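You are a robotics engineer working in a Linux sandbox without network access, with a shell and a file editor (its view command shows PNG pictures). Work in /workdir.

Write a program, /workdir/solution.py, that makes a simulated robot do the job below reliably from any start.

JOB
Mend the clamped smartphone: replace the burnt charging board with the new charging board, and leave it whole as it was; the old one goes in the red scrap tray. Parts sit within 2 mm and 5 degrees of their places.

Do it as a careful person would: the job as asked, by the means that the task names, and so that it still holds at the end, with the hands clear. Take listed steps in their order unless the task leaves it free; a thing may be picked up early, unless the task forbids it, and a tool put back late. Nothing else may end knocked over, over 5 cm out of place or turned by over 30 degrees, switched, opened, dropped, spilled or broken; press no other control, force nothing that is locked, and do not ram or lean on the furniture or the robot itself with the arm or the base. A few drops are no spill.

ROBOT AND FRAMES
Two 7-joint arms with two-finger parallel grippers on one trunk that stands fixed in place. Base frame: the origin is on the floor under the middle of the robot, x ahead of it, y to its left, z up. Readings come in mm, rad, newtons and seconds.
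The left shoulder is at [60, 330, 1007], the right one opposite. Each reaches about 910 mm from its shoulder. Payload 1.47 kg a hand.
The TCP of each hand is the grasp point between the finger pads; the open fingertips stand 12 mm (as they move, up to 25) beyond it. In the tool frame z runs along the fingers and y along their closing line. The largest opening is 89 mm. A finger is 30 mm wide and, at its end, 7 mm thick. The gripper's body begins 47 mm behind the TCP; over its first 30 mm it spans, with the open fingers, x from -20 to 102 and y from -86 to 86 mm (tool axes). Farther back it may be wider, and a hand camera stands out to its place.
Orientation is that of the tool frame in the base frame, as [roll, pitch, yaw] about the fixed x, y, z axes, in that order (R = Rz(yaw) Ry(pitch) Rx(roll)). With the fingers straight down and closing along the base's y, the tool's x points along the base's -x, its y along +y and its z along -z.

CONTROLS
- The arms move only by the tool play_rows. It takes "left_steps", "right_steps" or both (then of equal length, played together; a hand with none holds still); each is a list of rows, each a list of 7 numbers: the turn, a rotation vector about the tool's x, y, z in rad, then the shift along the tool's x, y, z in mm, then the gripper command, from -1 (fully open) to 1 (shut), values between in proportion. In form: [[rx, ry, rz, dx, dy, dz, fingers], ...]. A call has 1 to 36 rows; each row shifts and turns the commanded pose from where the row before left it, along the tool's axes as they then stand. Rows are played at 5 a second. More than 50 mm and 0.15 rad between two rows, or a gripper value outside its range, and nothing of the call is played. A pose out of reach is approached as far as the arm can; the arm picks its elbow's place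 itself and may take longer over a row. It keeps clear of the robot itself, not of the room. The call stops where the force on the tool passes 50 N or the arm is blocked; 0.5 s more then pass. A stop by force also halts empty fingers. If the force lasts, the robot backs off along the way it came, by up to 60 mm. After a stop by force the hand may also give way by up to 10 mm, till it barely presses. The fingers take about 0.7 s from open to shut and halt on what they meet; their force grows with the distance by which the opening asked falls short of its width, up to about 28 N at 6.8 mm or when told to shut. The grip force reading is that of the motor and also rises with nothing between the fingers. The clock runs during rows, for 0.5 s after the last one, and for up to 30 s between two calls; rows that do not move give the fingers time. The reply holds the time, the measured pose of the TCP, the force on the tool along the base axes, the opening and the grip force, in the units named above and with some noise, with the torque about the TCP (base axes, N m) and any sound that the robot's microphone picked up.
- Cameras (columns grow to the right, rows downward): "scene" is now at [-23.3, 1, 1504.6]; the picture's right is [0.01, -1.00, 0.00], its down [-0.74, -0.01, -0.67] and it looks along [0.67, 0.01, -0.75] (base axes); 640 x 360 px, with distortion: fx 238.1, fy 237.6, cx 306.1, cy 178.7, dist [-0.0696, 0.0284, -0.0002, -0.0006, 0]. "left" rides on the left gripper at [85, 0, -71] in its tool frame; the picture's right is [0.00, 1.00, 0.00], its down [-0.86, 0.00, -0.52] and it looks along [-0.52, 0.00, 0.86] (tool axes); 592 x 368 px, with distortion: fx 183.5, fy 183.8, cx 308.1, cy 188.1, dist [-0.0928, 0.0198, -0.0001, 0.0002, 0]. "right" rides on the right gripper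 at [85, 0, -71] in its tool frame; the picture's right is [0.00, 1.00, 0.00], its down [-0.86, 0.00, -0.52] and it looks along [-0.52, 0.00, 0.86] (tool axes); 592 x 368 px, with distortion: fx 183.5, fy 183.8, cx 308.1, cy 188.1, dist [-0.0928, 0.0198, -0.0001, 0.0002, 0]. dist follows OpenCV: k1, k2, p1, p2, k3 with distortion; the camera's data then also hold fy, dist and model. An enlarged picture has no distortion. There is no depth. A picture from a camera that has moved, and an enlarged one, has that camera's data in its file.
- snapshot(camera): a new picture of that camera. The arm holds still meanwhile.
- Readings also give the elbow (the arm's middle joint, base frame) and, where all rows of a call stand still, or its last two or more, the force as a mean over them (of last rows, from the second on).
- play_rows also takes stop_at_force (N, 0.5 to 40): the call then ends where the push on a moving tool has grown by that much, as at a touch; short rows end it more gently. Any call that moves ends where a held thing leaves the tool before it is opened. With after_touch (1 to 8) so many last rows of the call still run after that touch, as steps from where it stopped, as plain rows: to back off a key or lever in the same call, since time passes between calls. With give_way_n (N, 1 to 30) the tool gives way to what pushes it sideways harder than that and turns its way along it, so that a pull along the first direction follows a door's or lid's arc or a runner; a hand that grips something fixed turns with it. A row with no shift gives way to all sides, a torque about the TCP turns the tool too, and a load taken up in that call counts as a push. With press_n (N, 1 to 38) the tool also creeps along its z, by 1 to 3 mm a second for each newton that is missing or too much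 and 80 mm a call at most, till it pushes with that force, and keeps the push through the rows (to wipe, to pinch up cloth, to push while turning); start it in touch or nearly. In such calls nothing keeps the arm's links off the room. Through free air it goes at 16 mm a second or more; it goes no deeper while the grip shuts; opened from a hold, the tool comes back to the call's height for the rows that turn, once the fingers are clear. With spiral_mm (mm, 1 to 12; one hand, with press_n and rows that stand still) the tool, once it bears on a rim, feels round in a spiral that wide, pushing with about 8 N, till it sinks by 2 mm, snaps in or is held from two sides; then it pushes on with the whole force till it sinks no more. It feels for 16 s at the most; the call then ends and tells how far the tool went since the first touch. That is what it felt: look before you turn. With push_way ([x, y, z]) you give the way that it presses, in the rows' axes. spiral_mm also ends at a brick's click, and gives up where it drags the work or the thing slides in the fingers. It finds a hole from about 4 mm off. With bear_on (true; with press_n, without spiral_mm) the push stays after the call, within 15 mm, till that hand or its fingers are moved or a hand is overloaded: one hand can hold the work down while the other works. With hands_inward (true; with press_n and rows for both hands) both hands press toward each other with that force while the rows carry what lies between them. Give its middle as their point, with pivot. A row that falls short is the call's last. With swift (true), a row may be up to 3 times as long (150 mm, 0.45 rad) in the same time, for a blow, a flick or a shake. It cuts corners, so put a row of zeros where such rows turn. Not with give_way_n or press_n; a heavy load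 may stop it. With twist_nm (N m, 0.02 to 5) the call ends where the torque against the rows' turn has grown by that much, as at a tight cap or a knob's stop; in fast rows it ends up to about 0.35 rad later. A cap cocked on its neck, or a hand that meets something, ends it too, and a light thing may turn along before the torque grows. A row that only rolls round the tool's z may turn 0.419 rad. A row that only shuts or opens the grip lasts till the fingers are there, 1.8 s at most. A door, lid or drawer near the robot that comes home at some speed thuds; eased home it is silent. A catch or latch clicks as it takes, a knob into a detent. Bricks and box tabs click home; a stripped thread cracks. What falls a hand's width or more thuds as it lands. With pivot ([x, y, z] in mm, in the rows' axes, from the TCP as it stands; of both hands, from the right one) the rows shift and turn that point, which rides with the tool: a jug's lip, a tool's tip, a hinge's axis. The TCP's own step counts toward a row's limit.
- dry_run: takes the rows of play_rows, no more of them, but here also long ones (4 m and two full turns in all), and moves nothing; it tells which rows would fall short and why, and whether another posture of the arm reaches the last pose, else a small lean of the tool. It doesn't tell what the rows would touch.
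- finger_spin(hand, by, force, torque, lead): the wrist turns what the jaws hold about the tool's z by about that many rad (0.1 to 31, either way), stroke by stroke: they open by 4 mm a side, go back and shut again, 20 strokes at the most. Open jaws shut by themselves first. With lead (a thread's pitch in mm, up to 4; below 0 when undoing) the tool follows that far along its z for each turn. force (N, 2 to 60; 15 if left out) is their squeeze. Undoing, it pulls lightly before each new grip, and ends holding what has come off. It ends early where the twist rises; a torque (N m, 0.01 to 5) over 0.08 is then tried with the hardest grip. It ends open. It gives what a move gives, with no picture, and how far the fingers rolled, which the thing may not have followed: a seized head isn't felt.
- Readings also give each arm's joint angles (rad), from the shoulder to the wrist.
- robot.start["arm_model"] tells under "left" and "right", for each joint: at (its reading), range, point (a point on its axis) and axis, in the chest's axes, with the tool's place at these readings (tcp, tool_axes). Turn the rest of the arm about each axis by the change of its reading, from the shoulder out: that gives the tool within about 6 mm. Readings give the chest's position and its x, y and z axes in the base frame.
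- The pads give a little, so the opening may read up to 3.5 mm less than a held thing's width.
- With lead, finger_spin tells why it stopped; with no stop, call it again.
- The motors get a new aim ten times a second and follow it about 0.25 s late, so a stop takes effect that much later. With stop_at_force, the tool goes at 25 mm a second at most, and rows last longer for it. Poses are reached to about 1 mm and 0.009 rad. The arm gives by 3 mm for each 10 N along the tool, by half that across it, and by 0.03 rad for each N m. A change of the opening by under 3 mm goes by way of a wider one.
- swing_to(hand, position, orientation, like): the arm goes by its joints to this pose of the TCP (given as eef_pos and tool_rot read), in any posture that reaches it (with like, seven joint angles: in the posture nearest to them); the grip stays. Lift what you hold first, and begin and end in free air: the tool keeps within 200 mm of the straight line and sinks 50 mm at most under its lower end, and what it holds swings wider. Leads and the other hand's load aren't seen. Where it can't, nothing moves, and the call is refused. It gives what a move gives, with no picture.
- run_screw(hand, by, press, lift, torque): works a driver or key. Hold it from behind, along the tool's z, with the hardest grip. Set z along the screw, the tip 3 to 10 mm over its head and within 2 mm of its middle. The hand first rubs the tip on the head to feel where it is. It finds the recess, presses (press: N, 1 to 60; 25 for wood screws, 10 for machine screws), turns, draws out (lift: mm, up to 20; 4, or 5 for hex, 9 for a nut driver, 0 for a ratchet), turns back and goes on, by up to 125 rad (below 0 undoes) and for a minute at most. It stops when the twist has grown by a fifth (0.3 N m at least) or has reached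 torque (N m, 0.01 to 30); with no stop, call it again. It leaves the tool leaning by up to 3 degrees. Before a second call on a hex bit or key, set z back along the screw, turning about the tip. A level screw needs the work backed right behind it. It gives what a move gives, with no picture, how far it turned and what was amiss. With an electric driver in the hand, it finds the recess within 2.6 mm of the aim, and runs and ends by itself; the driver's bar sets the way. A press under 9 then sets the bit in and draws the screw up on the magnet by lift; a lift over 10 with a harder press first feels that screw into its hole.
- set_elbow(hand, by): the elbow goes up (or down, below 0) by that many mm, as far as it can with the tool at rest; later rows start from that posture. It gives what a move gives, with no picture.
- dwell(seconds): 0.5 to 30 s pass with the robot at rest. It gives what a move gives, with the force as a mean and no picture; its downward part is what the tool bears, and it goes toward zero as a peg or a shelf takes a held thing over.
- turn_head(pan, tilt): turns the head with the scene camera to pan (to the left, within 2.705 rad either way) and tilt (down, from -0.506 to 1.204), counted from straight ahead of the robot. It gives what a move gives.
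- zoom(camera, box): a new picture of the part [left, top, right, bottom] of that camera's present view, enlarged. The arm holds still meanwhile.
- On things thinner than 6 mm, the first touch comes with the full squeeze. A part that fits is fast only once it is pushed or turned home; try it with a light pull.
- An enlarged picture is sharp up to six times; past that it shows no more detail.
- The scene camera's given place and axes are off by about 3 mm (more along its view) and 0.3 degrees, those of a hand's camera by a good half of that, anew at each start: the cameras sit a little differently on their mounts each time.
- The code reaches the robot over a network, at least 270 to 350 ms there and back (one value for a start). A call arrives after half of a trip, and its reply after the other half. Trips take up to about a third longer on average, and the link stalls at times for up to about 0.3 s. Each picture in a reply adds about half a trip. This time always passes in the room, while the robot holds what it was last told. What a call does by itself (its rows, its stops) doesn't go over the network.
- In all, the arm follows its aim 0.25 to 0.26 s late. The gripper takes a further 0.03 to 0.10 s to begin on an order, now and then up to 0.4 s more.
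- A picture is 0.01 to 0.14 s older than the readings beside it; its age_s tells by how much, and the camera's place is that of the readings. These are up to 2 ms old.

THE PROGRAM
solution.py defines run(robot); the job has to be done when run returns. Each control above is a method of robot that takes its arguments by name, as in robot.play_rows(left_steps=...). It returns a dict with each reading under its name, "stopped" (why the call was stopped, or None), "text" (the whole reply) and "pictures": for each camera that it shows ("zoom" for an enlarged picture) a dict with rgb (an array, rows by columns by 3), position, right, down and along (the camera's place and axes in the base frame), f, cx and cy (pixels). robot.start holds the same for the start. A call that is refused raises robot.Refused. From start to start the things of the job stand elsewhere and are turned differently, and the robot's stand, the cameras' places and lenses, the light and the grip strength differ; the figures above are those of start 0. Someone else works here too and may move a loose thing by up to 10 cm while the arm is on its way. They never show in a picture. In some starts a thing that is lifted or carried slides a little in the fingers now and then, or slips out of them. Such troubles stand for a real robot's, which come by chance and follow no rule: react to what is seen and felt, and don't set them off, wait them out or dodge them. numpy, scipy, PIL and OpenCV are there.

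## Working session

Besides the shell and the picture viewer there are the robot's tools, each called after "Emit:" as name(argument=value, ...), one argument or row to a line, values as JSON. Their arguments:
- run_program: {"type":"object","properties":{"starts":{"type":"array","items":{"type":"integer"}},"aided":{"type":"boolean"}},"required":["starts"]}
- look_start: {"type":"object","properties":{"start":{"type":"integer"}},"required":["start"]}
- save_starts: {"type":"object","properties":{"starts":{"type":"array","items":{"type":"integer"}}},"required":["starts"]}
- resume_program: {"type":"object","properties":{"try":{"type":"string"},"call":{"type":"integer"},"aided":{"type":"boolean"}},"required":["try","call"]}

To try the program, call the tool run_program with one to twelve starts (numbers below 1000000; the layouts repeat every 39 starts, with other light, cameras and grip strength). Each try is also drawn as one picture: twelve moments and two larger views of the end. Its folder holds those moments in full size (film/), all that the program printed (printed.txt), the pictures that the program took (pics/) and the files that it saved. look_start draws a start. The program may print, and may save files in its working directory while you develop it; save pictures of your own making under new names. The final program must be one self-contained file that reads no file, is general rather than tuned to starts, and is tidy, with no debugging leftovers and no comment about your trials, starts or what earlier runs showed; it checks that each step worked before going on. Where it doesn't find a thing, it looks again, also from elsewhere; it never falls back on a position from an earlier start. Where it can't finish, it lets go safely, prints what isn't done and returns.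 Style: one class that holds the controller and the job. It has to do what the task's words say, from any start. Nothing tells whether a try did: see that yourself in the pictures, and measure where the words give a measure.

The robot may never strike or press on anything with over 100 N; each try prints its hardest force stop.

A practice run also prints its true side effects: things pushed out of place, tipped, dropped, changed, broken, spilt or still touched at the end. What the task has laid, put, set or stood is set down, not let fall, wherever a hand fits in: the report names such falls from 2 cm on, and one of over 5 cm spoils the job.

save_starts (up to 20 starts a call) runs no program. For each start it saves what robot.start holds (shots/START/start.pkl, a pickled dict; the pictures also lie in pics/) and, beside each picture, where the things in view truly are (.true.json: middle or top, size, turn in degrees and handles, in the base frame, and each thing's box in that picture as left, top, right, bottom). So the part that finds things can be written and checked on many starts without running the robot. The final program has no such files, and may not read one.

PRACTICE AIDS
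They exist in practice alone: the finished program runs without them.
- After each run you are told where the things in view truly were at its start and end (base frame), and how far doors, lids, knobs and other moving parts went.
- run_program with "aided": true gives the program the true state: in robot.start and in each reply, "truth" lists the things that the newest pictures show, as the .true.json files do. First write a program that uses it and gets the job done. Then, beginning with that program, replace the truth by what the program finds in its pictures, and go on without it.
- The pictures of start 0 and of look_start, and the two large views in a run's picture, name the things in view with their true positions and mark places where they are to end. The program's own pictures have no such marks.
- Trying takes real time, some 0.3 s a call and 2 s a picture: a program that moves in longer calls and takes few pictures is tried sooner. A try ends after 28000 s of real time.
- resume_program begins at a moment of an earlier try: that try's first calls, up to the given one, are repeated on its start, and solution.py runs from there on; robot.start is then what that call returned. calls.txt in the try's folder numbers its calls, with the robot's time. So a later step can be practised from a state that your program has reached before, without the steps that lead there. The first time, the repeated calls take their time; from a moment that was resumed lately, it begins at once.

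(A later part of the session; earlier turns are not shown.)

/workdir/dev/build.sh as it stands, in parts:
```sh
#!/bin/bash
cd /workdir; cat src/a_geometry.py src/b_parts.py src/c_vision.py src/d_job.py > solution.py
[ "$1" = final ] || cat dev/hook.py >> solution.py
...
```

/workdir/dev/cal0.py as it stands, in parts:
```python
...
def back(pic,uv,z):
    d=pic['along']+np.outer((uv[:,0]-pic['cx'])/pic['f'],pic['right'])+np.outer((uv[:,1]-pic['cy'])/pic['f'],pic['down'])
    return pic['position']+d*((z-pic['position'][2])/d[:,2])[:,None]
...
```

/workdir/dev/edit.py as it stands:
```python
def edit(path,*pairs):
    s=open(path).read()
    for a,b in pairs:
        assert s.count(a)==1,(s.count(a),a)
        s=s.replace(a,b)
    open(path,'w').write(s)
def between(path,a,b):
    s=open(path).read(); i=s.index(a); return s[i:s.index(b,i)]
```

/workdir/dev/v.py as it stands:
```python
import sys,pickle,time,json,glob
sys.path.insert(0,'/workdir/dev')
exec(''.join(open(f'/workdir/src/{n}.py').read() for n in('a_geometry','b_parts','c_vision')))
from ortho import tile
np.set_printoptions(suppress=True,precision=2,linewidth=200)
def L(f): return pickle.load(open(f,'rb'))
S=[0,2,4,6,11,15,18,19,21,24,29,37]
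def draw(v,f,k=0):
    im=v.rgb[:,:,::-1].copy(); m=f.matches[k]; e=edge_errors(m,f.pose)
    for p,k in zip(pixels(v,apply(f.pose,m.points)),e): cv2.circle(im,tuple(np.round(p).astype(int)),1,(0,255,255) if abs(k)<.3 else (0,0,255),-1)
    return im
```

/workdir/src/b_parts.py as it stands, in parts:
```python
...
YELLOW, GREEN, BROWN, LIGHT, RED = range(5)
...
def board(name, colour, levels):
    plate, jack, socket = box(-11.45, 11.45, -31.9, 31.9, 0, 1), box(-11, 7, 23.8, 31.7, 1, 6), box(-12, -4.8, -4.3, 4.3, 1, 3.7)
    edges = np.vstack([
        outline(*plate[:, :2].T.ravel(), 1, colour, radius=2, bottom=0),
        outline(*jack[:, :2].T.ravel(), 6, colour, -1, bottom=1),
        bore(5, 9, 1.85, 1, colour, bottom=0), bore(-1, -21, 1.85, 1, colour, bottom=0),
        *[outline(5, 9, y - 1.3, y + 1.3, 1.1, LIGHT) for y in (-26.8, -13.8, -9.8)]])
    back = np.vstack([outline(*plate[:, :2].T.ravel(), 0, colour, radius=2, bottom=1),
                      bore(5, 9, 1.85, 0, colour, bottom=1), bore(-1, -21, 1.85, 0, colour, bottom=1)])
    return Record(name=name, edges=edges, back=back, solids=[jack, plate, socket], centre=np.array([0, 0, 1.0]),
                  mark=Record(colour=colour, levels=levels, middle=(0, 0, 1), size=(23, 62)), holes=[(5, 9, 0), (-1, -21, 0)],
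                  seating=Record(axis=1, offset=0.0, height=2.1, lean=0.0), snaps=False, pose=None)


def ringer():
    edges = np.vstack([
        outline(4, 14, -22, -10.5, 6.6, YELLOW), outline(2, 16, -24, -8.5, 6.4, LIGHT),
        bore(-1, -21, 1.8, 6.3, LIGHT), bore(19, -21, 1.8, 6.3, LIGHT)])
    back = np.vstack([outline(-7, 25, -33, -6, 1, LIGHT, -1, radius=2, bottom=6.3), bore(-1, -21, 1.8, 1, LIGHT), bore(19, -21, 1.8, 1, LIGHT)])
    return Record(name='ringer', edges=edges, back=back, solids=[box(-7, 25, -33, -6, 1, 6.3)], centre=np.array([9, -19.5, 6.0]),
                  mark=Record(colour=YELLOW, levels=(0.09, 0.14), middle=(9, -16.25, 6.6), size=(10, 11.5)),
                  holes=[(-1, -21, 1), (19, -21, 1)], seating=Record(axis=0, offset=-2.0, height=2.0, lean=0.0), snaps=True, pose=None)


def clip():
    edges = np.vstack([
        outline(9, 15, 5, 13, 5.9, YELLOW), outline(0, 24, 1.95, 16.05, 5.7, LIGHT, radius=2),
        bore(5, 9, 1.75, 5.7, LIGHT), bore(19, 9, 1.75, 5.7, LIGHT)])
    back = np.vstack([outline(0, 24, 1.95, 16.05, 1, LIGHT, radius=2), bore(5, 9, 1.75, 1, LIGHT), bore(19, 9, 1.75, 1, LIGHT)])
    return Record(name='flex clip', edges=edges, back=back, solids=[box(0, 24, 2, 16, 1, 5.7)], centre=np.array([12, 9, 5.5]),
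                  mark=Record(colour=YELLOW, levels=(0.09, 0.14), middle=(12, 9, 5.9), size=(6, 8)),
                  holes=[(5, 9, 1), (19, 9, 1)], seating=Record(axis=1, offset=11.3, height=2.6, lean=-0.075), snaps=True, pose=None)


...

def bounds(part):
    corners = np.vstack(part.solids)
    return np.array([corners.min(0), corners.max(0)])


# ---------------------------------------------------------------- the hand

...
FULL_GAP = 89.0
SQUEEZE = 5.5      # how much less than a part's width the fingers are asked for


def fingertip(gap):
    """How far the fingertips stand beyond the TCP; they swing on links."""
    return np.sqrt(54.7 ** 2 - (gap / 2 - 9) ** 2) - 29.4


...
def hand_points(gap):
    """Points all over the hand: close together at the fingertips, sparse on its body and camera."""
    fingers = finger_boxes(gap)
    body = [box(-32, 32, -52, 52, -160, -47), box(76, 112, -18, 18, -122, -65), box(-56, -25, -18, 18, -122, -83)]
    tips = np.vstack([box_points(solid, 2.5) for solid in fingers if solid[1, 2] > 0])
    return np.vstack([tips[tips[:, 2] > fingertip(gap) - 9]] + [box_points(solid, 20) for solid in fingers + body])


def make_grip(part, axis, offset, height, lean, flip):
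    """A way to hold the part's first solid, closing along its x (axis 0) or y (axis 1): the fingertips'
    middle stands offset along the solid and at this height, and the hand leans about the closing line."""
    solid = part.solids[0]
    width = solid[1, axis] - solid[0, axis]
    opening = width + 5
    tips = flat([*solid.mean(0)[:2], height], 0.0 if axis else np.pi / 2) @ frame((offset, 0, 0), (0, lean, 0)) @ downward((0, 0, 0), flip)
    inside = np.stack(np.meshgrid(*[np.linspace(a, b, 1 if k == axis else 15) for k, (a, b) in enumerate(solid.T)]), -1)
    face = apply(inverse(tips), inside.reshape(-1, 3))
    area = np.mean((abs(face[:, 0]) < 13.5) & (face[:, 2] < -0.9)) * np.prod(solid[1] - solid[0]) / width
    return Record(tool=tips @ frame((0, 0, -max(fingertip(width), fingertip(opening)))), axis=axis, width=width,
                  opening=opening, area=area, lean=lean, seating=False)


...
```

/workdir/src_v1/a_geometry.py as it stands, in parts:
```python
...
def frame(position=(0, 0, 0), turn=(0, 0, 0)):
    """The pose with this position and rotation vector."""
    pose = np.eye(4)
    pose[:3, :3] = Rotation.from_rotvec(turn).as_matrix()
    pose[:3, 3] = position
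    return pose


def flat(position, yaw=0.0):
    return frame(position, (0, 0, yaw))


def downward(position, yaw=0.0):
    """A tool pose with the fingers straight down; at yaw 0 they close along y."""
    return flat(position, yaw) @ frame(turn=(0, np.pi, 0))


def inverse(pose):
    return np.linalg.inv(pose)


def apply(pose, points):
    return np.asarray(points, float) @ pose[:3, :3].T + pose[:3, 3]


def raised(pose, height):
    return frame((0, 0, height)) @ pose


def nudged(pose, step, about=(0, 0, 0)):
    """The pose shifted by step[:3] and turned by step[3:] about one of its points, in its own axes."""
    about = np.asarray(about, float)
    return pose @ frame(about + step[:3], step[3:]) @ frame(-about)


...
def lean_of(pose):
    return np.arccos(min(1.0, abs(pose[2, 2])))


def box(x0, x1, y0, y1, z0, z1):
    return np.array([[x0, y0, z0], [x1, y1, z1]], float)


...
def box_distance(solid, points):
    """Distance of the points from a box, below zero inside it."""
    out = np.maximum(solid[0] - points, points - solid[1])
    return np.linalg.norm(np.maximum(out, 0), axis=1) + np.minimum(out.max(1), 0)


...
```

View /workdir/start0/pics/000_scene.png

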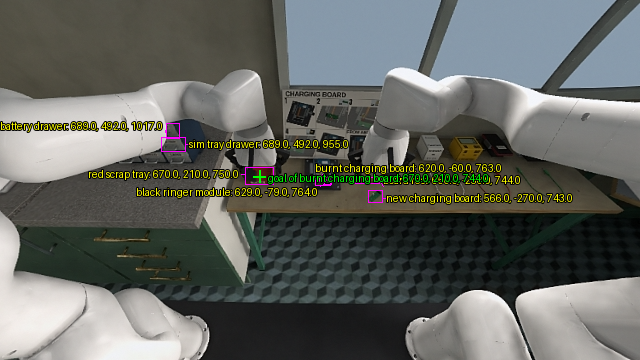

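```bash
cd /workdir && cat dev/kin.py dev/show.py dev/tsearch.py dev/edit.py dev/log.sh; python -c "
import pickle
s=pickle.load(open('shots/0/start.pkl','rb'))
print(s.keys())
for k in ('range','axis','point'): print(k, s['arm_model']['right'][k])
"; python - <<'E'
import pickle
c,s=pickle.load(open('/workdir/runs/018_start5/calls.pkl','rb'))
print(c[5][3].keys())
E
```

```text
import pickle,numpy as np
from scipy.spatial.transform import Rotation as Rot
from scipy.optimize import least_squares
np.set_printoptions(suppress=True,precision=2,linewidth=200)
M=pickle.load(open('/workdir/shots/0/start.pkl','rb'))['arm_model']
def fk(h,q):
    m=M[h]; T=np.eye(4); el=None
    for i,(a,p,ax) in enumerate(zip(m['at'],m['point'],m['axis'])):
        if i==3: el=T[:3,:3]@p+T[:3,3]
        R=Rot.from_rotvec(np.array(ax)*(q[i]-a)).as_matrix(); A=np.eye(4);A[:3,:3]=R;A[:3,3]=p-R@p; T=T@A
    return T[:3,:3]@m['tcp']+T[:3,3]+[0,0,1007], T[:3,:3]@np.array(m['tool_axes']).T, el+[0,0,1007]
def ik(h,p,yaw,q0):
    R=Rot.from_euler('z',yaw).as_matrix()@np.diag([-1.,1,-1])
    def e(q):
        a,b,_=fk(h,q); return np.r_[(a-p)/100,Rot.from_matrix(R.T@b).as_rotvec(),0.01*(q[2]-q0[2])]
    s=least_squares(e,q0); return s.x,fk(h,s.x)[2],np.abs(s.fun[:6]).max()
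if __name__=='__main__':
    print(M['left']['axis'],M['left']['range'],M['left']['point'])
    for h,sg in(('right',-1),('left',1)):
        for j3 in(1.1,0.6,0,-0.6):
            for p in([380,sg*380,1050],[620,sg*60,800],[600,sg*330,800],[700,sg*50,790]):
                print(h,p,*ik(h,np.array(p),sg*np.pi/2,np.array([-.3,.8,j3,1.6,-.5*j3,1.2,-0.8])))
exec(open('/workdir/dev/v.py').read())
def view(run,n):
    d=L(f'/workdir/runs/{run}/v{n:03d}.pkl'); m=np.array([[-0.7],[0.7]])
    v=make_view(d,d['tool']@d['mount'],[(d['tool'],s+m) for s in finger_boxes(d['gap'])]); v.d=d; return v
def crop(v,im,pose,part,size=400,span=48):
    c=pixels(v,apply(pose,part.centre)); r=span*v.f/np.linalg.norm(apply(pose,part.centre)-v.camera[:3,3])
    k=size/(2*r); M=np.array([[k,0,size/2-k*c[0]],[0,k,size/2-k*c[1]]]); return cv2.warpAffine(im,M,(size,size),flags=cv2.INTER_CUBIC),M
def overlay(v,f,part,size=400,span=48,k=0,gain=1.6):
    im,M=crop(v,np.clip(v.rgb[:,:,::-1]*gain,0,255).astype(np.uint8),f.pose,part,size,span)
    m=f.matches[k]; e=edge_errors(m,f.pose)
    for p in pixels(v,apply(f.pose,part.edges[:,:3])): cv2.circle(im,tuple(np.round(M@[*p,1]).astype(int)),0,(255,128,0),-1)
    for p,k in zip(m.places,e): cv2.circle(im,tuple(np.round(M@[*p,1]).astype(int)),1,(0,255,255) if abs(k)<max(.3,.7/m.scale) else (0,0,255),-1)
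    cv2.putText(im,f'{f.share:.2f} n{m.tried} f{len(e)} s{m.scale:.1f}',(3,14),0,0.5,(255,255,255),1)
    return im
def grid(ims,cols):
    ims=ims+[0*ims[0]]*(-len(ims)%cols); cv2.imwrite('/workdir/m.png',np.vstack([np.hstack(ims[i:i+cols]) for i in range(0,len(ims),cols)]))
NEW=board('new board', GREEN, (0.05, 0.1)); OLD=board('burnt board', BROWN, (0.1, 0.14, 0.18, 0.24))
exec(open('/workdir/dev/show.py').read())
from PIL import Image
def view2(run,n,pic):
    d=L(f'/workdir/runs/{run}/v{n:03d}.pkl'); d['rgb']=np.array(Image.open(f'/workdir/runs/{run}/pics/{pic}_zoom.png').convert('RGB')); m=np.array([[-0.7],[0.7]])
    v=make_view(d,d['tool']@d['mount'],[(d['tool'],s+m) for s in finger_boxes(d['gap'])]); v.d=d; return v
ANY=[8,8,8,.25,.25,.25]
def test(v,part,place,radius,count=16):
    t=time.time(); ps=search(v,part,np.array(place,float),radius,740,count); t1=time.time()-t
    fs=[fit_pose([v],part,p,ANY,3.0) for p in ps]
    print(part.name,radius,'%.1fs %.1fs'%(t1,time.time()-t-t1))
    for k,f in sorted(enumerate(fs),key=lambda e:-e[1].share)[:4]: print('   ',k,'%.2f'%f.share,apply(f.pose,bounds(part).mean(0)),'%.0f'%np.degrees(np.arccos(f.pose[2,2])),'%.0f'%np.degrees(yaw_of(f.pose)))
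    f=max(fs,key=lambda f:f.share); return overlay(v,f,part,400,45)
if __name__=='__main__':
    R=ringer(); ims=[]
    ims.append(test(view('018_start5',273),R,(590,-100),25))
    ims.append(test(view('018_start5',275),R,(610,-70),110))
    ims.append(test(view('018_start5',261),R,(590,-100),25))
    ims.append(test(view2('015_start2',267,307),NEW,(570,-50),25))
    ims.append(test(view2('015_start2',269,309),NEW,(600,-50),110))
    ims.append(test(view('018_start5',273),R,(625,-70),25))
    grid(ims,3)
def edit(path,*pairs):
    s=open(path).read()
    for a,b in pairs:
        assert s.count(a)==1,(s.count(a),a)
        s=s.replace(a,b)
    open(path,'w').write(s)
def between(path,a,b):
    s=open(path).read(); i=s.index(a); return s[i:s.index(b,i)]
#!/bin/bash
grep -v "^ *$" /workdir/runs/$1/printed.txt | sed -e 's/array(//g; s/np.float64(//g; s/[()]//g; s/, */,/g; s/  */ /g; s/\[ /[/g; s/ \]/]/g' -e "s/'//g" -e 's/the force on the tool changed by as much.*/touch/; s/stopped in row/row/' | cut -c1-${2:-230}
dict_keys(['stopped', 'text', 'clock', 'left_eef_pos', 'left_tool_rot', 'left_ft_force', 'left_torque', 'left_finger_gap', 'left_grip_force', 'left_joint angles', 'left_elbow', 'right_eef_pos', 'right_tool_rot', 'right_ft_force', 'right_torque', 'right_finger_gap', 'right_grip_force', 'right_joint angles', 'right_elbow', 'chest position', 'chest axes', 'head pan, tilt', 'pictures', 'arm_model'])
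range [[-3.05433, 3.05433], [-2.02458, 2.05949], [-3.05433, 3.05433], [-0.05236, 3.15905], [-3.05433, 3.05433], [-1.65806, 3.10669], [-3.05433, 3.05433]]
axis [[0.0, 0.0, 1.0], [-0.9883, 0.1523, 0.0], [-0.0726, -0.4714, 0.8789], [-0.5434, 0.7577, 0.3614], [0.7349, 0.6374, -0.2313], [-0.6553, 0.7554, -0.0002], [0.0002, -0.0001, -1.0]]
point [[60.0, -330.0, 0.0], [60.0, -330.0, 0.0], [38.7, -468.1, 257.5], [82.6, -444.4, 273.9], [365.8, -236.9, 264.6], [365.8, -236.9, 264.6], [423.2, -187.2, 167.6]]
dict_keys(['stopped', 'text', 'clock', 'left_eef_pos', 'left_tool_rot', 'left_ft_force', 'left_mean force', 'left_torque', 'left_finger_gap', 'left_grip_force', 'left_joint angles', 'left_elbow', 'right_eef_pos', 'right_tool_rot', 'right_ft_force', 'right_mean force', 'right_torque', 'right_finger_gap', 'right_grip_force', 'right_joint angles', 'right_elbow', "left joints allow a turn about the tool's z of", 'chest position', 'chest axes', 'head pan, tilt'])
```

```bash
cd /workdir && grep -h "let go at" runs/01[78]_start*/printed.txt | grep -c "snap True"; grep -h -A1 "let go at" runs/01[78]_start*/printed.txt | grep -B1 check_seated | grep -c "snap False"; python - <<'E'
exec(open('dev/edit.py').read())
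B='src/b_parts.py'
edit(B,
 ("seating=Record(axis=1, offset=0.0, height=2.1, lean=0.0)","seating=Record(axis=1, offset=0.0, bite=3.9, lean=0.0)"),
 ("seating=Record(axis=0, offset=-2.0, height=2.0, lean=0.0)","seating=Record(axis=0, offset=-2.0, bite=4.3, lean=0.0)"),
 ("seating=Record(axis=1, offset=11.3, height=2.6, lean=-0.075)","seating=Record(axis=1, offset=11.3, bite=4.04, lean=-0.075)"),
 (between(B,"def bounds(part):","# ---------------------------------------------------------------- the hand"),
'''def corners(part):
    return np.array([corner for solid in part.solids for corner in itertools.product(*solid.T)])


def bounds(part):
    points = np.vstack(part.solids)
    return np.array([points.min(0), points.max(0)])


def standing(part, pose, floor):
    """The pose moved up or down until the part's lowest corner is on this floor."""
    return raised(pose, floor - apply(pose, corners(part))[:, 2].min())


def tipped(part, pose, axis, angle):
    """The pose of a part that lay in this pose and is turned up on an edge, about its x (axis 0) or y (axis 1)."""
    turn, points = angle * np.eye(3)[axis], corners(part)
    edge = points[apply(pose @ frame(turn=turn), points)[:, 2].argmin()]
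    return standing(part, nudged(pose, [0, 0, 0, *turn], edge), apply(pose, points)[:, 2].min())


'''),
 ("""SQUEEZE = 5.5      # how much less than a part's width the fingers are asked for
""","""SQUEEZE = 5.5      # how much less than a part's width the fingers are asked for
LOOSE = 2.3        # the same for a part that is to turn between the pads
MOST_LEAN = 1.02
NEARLY_FLAT = 0.3  # a part is let go when it is tilted no more than this
STEEPEST = 1.5     # up to this tilt a part that stands on an edge can be drawn over onto its underside
"""),
 ("box(-56, -25, -18, 18, -122, -83)]","box(-56, -25, -18, 18, -122, -83),\n            box(-45, 45, -45, 45, -290, -160)]"),
 ("sparse on its body and camera.","sparse on its body, camera and wrist."),
)
s=open(B).read()
s=s[:s.index('def make_grip(')]+'''def backed_off(tool, distance):
    """The tool's pose this far up along the plane of its pads."""
    way = (0, 0, 1) - tool[:3, 1] * tool[2, 1]
    return frame(distance * way / np.linalg.norm(way)) @ tool


def make_grip(solid, axis, face, offset, bite, lean, flip):
    """A way to hold a box, closing along its x (axis 0) or y (axis 1). The hand comes at its top (face 0) or at the
    face so many quarter turns on, and leans about the closing line. The fingertips' middle stands offset along that
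    face and their deeper corner goes bite beyond it."""
    size = np.ptp(solid, axis=0)
    width, opening = size[axis], size[axis] + 5
    facing = flat(solid.mean(0), 0.0 if axis else np.pi / 2) @ frame(turn=(0, face * np.pi / 2, 0))
    height = abs(facing[:3, 2]) @ size / 2 - bite + 12.5 * abs(np.sin(lean))
    tips = facing @ frame((offset, 0, height), (0, lean, 0)) @ downward((0, 0, 0), flip)
    section = solid.mean(0) + (np.mgrid[0:20, 0:20].reshape(2, -1).T / 20 - 0.475) @ np.delete(np.diag(size), axis, 0)
    on_pad = apply(inverse(tips), section)
    held = section[(abs(on_pad[:, 0]) < 12.5) & (on_pad[:, 2] < -0.9)]
    return Record(tool=tips @ frame((0, 0, -max(fingertip(width), fingertip(opening)))), solid=solid, axis=axis,
                  width=width, opening=opening, area=len(held) / len(section) * size.prod() / width,
                  contact=held.sum(0) / max(len(held), 1), seating=False)


def seating_grips(part):
    """The two grips, half a turn apart, with which the fingers have room inside the phone."""
    grips = [make_grip(part.solids[0], face=0, flip=flip, **vars(part.seating)) for flip in (np.pi, 0.0)]
    for grip in grips:
        grip.seating = True
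    return grips


def landing(part, grip, tool):
    """By how much a part, with the tool at this pose on it, is turned from upright about the closing line when it is
    set down: as little as the hand allows, or else so that it comes to lie on its back."""
    angles = np.radians(np.arange(-180, 180, 2))
    ups = Rotation.from_rotvec(-angles[:, None] * np.eye(3)[grip.axis]).apply((0, 0, 1))
    room = (ups @ apply(tool, hand_points(round(grip.width))).T).min(1) - (ups @ corners(part).T).min(1)
    room[ups @ tool[:3, 2] > -np.cos(MOST_LEAN)] = -np.inf
    angles = angles[room >= min(0.3, room.max())]
    least = angles[abs(angles).argmin()]
    return least if abs(least) < STEEPEST else angles[abs(angles).argmax()]


def other_grips(part, pose):
    """Grips that serve to fetch a part that lies in an awkward pose. First come those that can lay it down upright,
    then those that can turn it over, then those that only move it; of each kind, the firmest first."""
    grips = []
    for solid, axis, face, lean in itertools.product(part.solids[:2], (0, 1), range(4), (*np.arange(-6, 7) / 10, -0.95, 0.95)):
        tool = pose @ make_grip(solid, axis, face, 0, 0, lean, 0).tool
        if tool[2, 2] > -np.cos(MOST_LEAN) or abs(tool[2, 1]) > 0.65:
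            continue
        for offset, bite, flip in itertools.product(np.arange(-24, 25, 2), (2.9, 3.5, 4.2, 6), (np.pi, 0)):
            grip = make_grip(solid, axis, face, offset, bite, lean, flip)
            if grip.area > 6:
                grip.tilt = abs(landing(part, grip, grip.tool))
                awkward = 0 if grip.tilt < NEARLY_FLAT else 3 if grip.tilt < STEEPEST else 9
                grip.cost = awkward + 2 * min(grip.tilt, np.pi - grip.tilt) + lean_of(tool) - np.log(grip.area)
                grips.append(grip)
    return sorted(grips, key=lambda grip: grip.cost)

'''
open(B,'w').write(s)
E
cat > dev/tgrip.py <<'E'
exec(open('/workdir/src/a_geometry.py').read()+open('/workdir/src/b_parts.py').read())
import time
np.set_printoptions(suppress=True,precision=1,linewidth=200)
NEW=board('new board', GREEN, (0.05, 0.1))
for part in (ringer(),clip(),NEW):
    print(part.name,[ (g.tool[:3,3],round(g.area)) for g in seating_grips(part)[:1]])
    pose=standing(part,frame(turn=(np.pi+(0.075 if part is NEW else 0),0,0)),0)
    t=time.time(); gs=other_grips(part,pose); print(len(gs),time.time()-t)
    ok=[g for g in gs if min(apply(pose@g.tool,hand_points(round(w)))[:,2].min() for w in (g.width,g.opening))>0.2 and all(box_distance(s,apply(g.tool,hand_points(round(g.width)))).min()>0.4 for s in part.solids if s is not g.solid)]
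    turn=[g for g in ok if g.tilt<STEEPEST]; back=[g for g in ok if g.tilt>=STEEPEST]
    for g in turn[:6]+back[:2]: print('  ax',g.axis,'w',round(g.width),'lean %.0f tilt %.0f area %.0f cost %.2f'%(np.degrees(lean_of(pose@g.tool)),np.degrees(g.tilt),g.area,g.cost),g.contact,'low %.1f'%apply(pose@g.tool,hand_points(round(g.width)))[:,2].min(),'cam up',(pose@g.tool)[2,0]>0)
    print(len(turn),len(back))
E
python dev/tgrip.py
```

```text
34
20
ringer [(array([  9. , -21.5,  26.9]), 84)]
3868 5.180333137512207
  ax 1 w 27 lean 54 tilt 80 area 10 cost 4.42 [ -3.7 -19.5   2. ] low 0.6 cam up True
  ax 1 w 27 lean 54 tilt 80 area 10 cost 4.42 [ 21.7 -19.5   2. ] low 0.6 cam up True
  ax 1 w 27 lean 54 tilt 82 area 10 cost 4.53 [ 19.7 -19.5   2. ] low 0.6 cam up True
  ax 1 w 27 lean 54 tilt 82 area 10 cost 4.53 [ -1.7 -19.5   2. ] low 0.6 cam up True
  ax 0 w 32 lean 54 tilt 82 area 10 cost 4.54 [ 9.  -8.9  2. ] low 0.6 cam up True
  ax 0 w 32 lean 54 tilt 82 area 10 cost 4.54 [  9.  -30.1   2. ] low 0.6 cam up True
  ax 1 w 27 lean 0 tilt 180 area 81 cost 4.60 [ 10.6 -19.5   2.6] low 1.1 cam up False
  ax 1 w 27 lean 0 tilt 180 area 81 cost 4.60 [ 10.6 -19.5   2.6] low 1.1 cam up False
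34 2308
flex clip [(array([21.4,  9. , 27.8]), 35)]
2748 4.864907503128052
  ax 1 w 14 lean 0 tilt 180 area 79 cost 4.63 [12.   9.   2.6] low 0.5 cam up False
  ax 1 w 14 lean 0 tilt 180 area 79 cost 4.63 [12.   9.   2.6] low 0.5 cam up False
0 1562
new board [(array([-2. , 27.8, 27.3]), 54)]
5258 10.002541780471802
  ax 0 w 23 lean 50 tilt 70 area 12 cost 3.81 [  0.  -25.6   0.5] low 3.2 cam up True
  ax 0 w 23 lean 50 tilt 74 area 12 cost 4.00 [  0.  -15.5   0.5] low 2.4 cam up True
  ax 0 w 23 lean 50 tilt 72 area 11 cost 4.00 [  0.  -20.    0.5] low 2.7 cam up True
  ax 0 w 23 lean 50 tilt 72 area 11 cost 4.00 [  0.  -21.5   0.5] low 2.9 cam up True
  ax 0 w 23 lean 50 tilt 70 area 10 cost 4.06 [  0.  -23.9   0.5] low 3.0 cam up True
  ax 0 w 23 lean 50 tilt 70 area 10 cost 4.06 [  0.  -27.1   0.5] low 3.3 cam up True
  ax 0 w 23 lean 1 tilt 180 area 26 cost 5.79 [ 0.  19.1  0.5] low 3.6 cam up False
  ax 0 w 23 lean 1 tilt 180 area 26 cost 5.79 [ 0.  19.1  0.5] low 3.6 cam up True
29 797
```

```bash
cd /workdir && python - <<'E'
exec(open('dev/edit.py').read())
B='src/b_parts.py'
edit(B,("STEEPEST = 1.5 ","STEEPEST = 1.8 "),("(2.9, 3.5, 4.2, 6)","(2.8, 3.3, 3.8, 4.3, 6)"),("-0.95, 0.95)","-0.9, 0.9)"))
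E
sed -i 's/np.pi+(0.075/np.pi-(0.075/' dev/tgrip.py; python dev/tgrip.py; grep -h -A1 "let go at" runs/01[78]_start*/printed.txt | grep -B1 check_seated | grep "let go" | awk '{print $(NF-2), $NF}' | sed 's/\..* / /' | sort | uniq -c; grep -B8 -A1 "snap False" runs/018_start1/printed.txt | grep -B8 check_seated | cut -c1-200 | tail -30
```

```text
ringer [(array([  9. , -21.5,  26.9]), 84)]
4740 9.059746265411377
  ax 1 w 27 lean 23 tilt 100 area 17 cost 3.34 [ 18.6 -19.5   2.2] low 1.0 cam up False
  ax 1 w 27 lean 23 tilt 100 area 17 cost 3.34 [ -0.6 -19.5   2.2] low 1.0 cam up False
  ax 0 w 32 lean 23 tilt 100 area 17 cost 3.37 [ 9.  -9.9  2.1] low 1.0 cam up False
  ax 0 w 32 lean 23 tilt 100 area 17 cost 3.37 [  9.  -12.    2.1] low 1.0 cam up False
  ax 0 w 32 lean 23 tilt 100 area 17 cost 3.37 [  9.  -27.    2.1] low 1.0 cam up False
  ax 0 w 32 lean 23 tilt 100 area 17 cost 3.37 [  9.  -29.1   2.1] low 1.0 cam up False
  ax 1 w 27 lean 0 tilt 180 area 88 cost 4.52 [ 10.6 -19.5   2.7] low 1.0 cam up False
  ax 1 w 27 lean 0 tilt 180 area 88 cost 4.52 [ 10.6 -19.5   2.7] low 1.0 cam up False
296 2860
flex clip [(array([21.4,  9. , 27.8]), 35)]
3384 6.945322513580322
  ax 1 w 14 lean 23 tilt 100 area 15 cost 3.51 [21.2  9.   2.2] low 0.4 cam up False
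  ax 1 w 14 lean 23 tilt 100 area 15 cost 3.51 [2.8 9.  2.2] low 0.4 cam up False
  ax 1 w 14 lean 29 tilt 102 area 14 cost 3.56 [4.1 9.  2.2] low 0.4 cam up False
  ax 1 w 14 lean 29 tilt 102 area 14 cost 3.56 [19.9  9.   2.2] low 0.4 cam up False
  ax 1 w 14 lean 34 tilt 102 area 12 cost 3.80 [2.3 9.  2.2] low 0.3 cam up True
  ax 1 w 14 lean 34 tilt 102 area 12 cost 3.80 [21.7  9.   2.2] low 0.3 cam up True
  ax 1 w 14 lean 0 tilt 180 area 79 cost 4.63 [12.   9.   2.6] low 0.4 cam up False
  ax 1 w 14 lean 0 tilt 180 area 79 cost 4.63 [12.   9.   2.6] low 0.4 cam up False
58 2092
new board [(array([-2. , 27.8, 27.3]), 54)]
6548 14.829768657684326
  ax 0 w 23 lean 19 tilt 100 area 13 cost 3.57 [ 0.  25.5  0.5] low 0.4 cam up True
  ax 0 w 23 lean 19 tilt 100 area 13 cost 3.57 [ 0.  25.5  0.5] low 0.4 cam up False
  ax 0 w 23 lean 19 tilt 100 area 12 cost 3.62 [ 0.  22.6  0.5] low 0.3 cam up True
  ax 0 w 23 lean 19 tilt 100 area 12 cost 3.62 [ 0.  22.6  0.5] low 0.3 cam up False
  ax 0 w 23 lean 19 tilt 100 area 11 cost 3.72 [ 0.  26.3  0.5] low 0.6 cam up True
  ax 0 w 23 lean 19 tilt 100 area 11 cost 3.72 [ 0.  26.3  0.5] low 0.6 cam up False
  ax 0 w 23 lean 1 tilt 180 area 26 cost 5.79 [ 0.  19.1  0.5] low 2.2 cam up True
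  ax 0 w 23 lean 1 tilt 180 area 26 cost 5.79 [ 0.  19.1  0.5] low 2.2 cam up False
160 322
      9 13 True
      5 14 True
      7 31 True
      6 32 True
     13 7 False
      7 8 False
#120 t235.4 at_rest ('[ 540.19 -155.81  740.21] y158.1 l0.4', '->', '[ 540.32 -155.81  740.24] y157.9 l0.0') [0.94]
#123 t241.9 ease (False, 'miss', array([ 0.1 , -0.01, -1.18])) 
#124 t243.8 ease (False, 'miss', array([-0.12, -0.08,  0.22])) 
#126 t248.0 pick (7.8, 'off', array([-0.08, -0.  , -0.21]), [0.684, 0.415, -0.382, 2.14, 0.253, 0.628, 0.511]) [0.0, 0.76, 0.37, 0.76, 0.47, 0.94]
#129 t257.0 look_in_hand ('moved', array([-0.25, -0.27,  0.  ]), array([-0.08, -0.16,  0.05]), array([619.25,  -9.94, 777.46]), ([619.0, -9.0, 777.0], -90.0, 0)) [1.0]
#132 t262.9 ease (False, 'miss', array([ 0.12, -0.19,  0.11,  0.02, -0.17,  0.15])) 
   #133 t265.5 ['stopped in row 9 (right hand): the force on the tool changed by as much as was asked; the commanded pose now l']
   let go at [ 0.36 -0.14  0.09] y0.3 l0.4 F [0.3, 0.2, -0.5] gap 7.8 snap False
#136 t269.1 check_seated ([620.0, -9.0, 763.0], -90.0, 0) [0.63]
```

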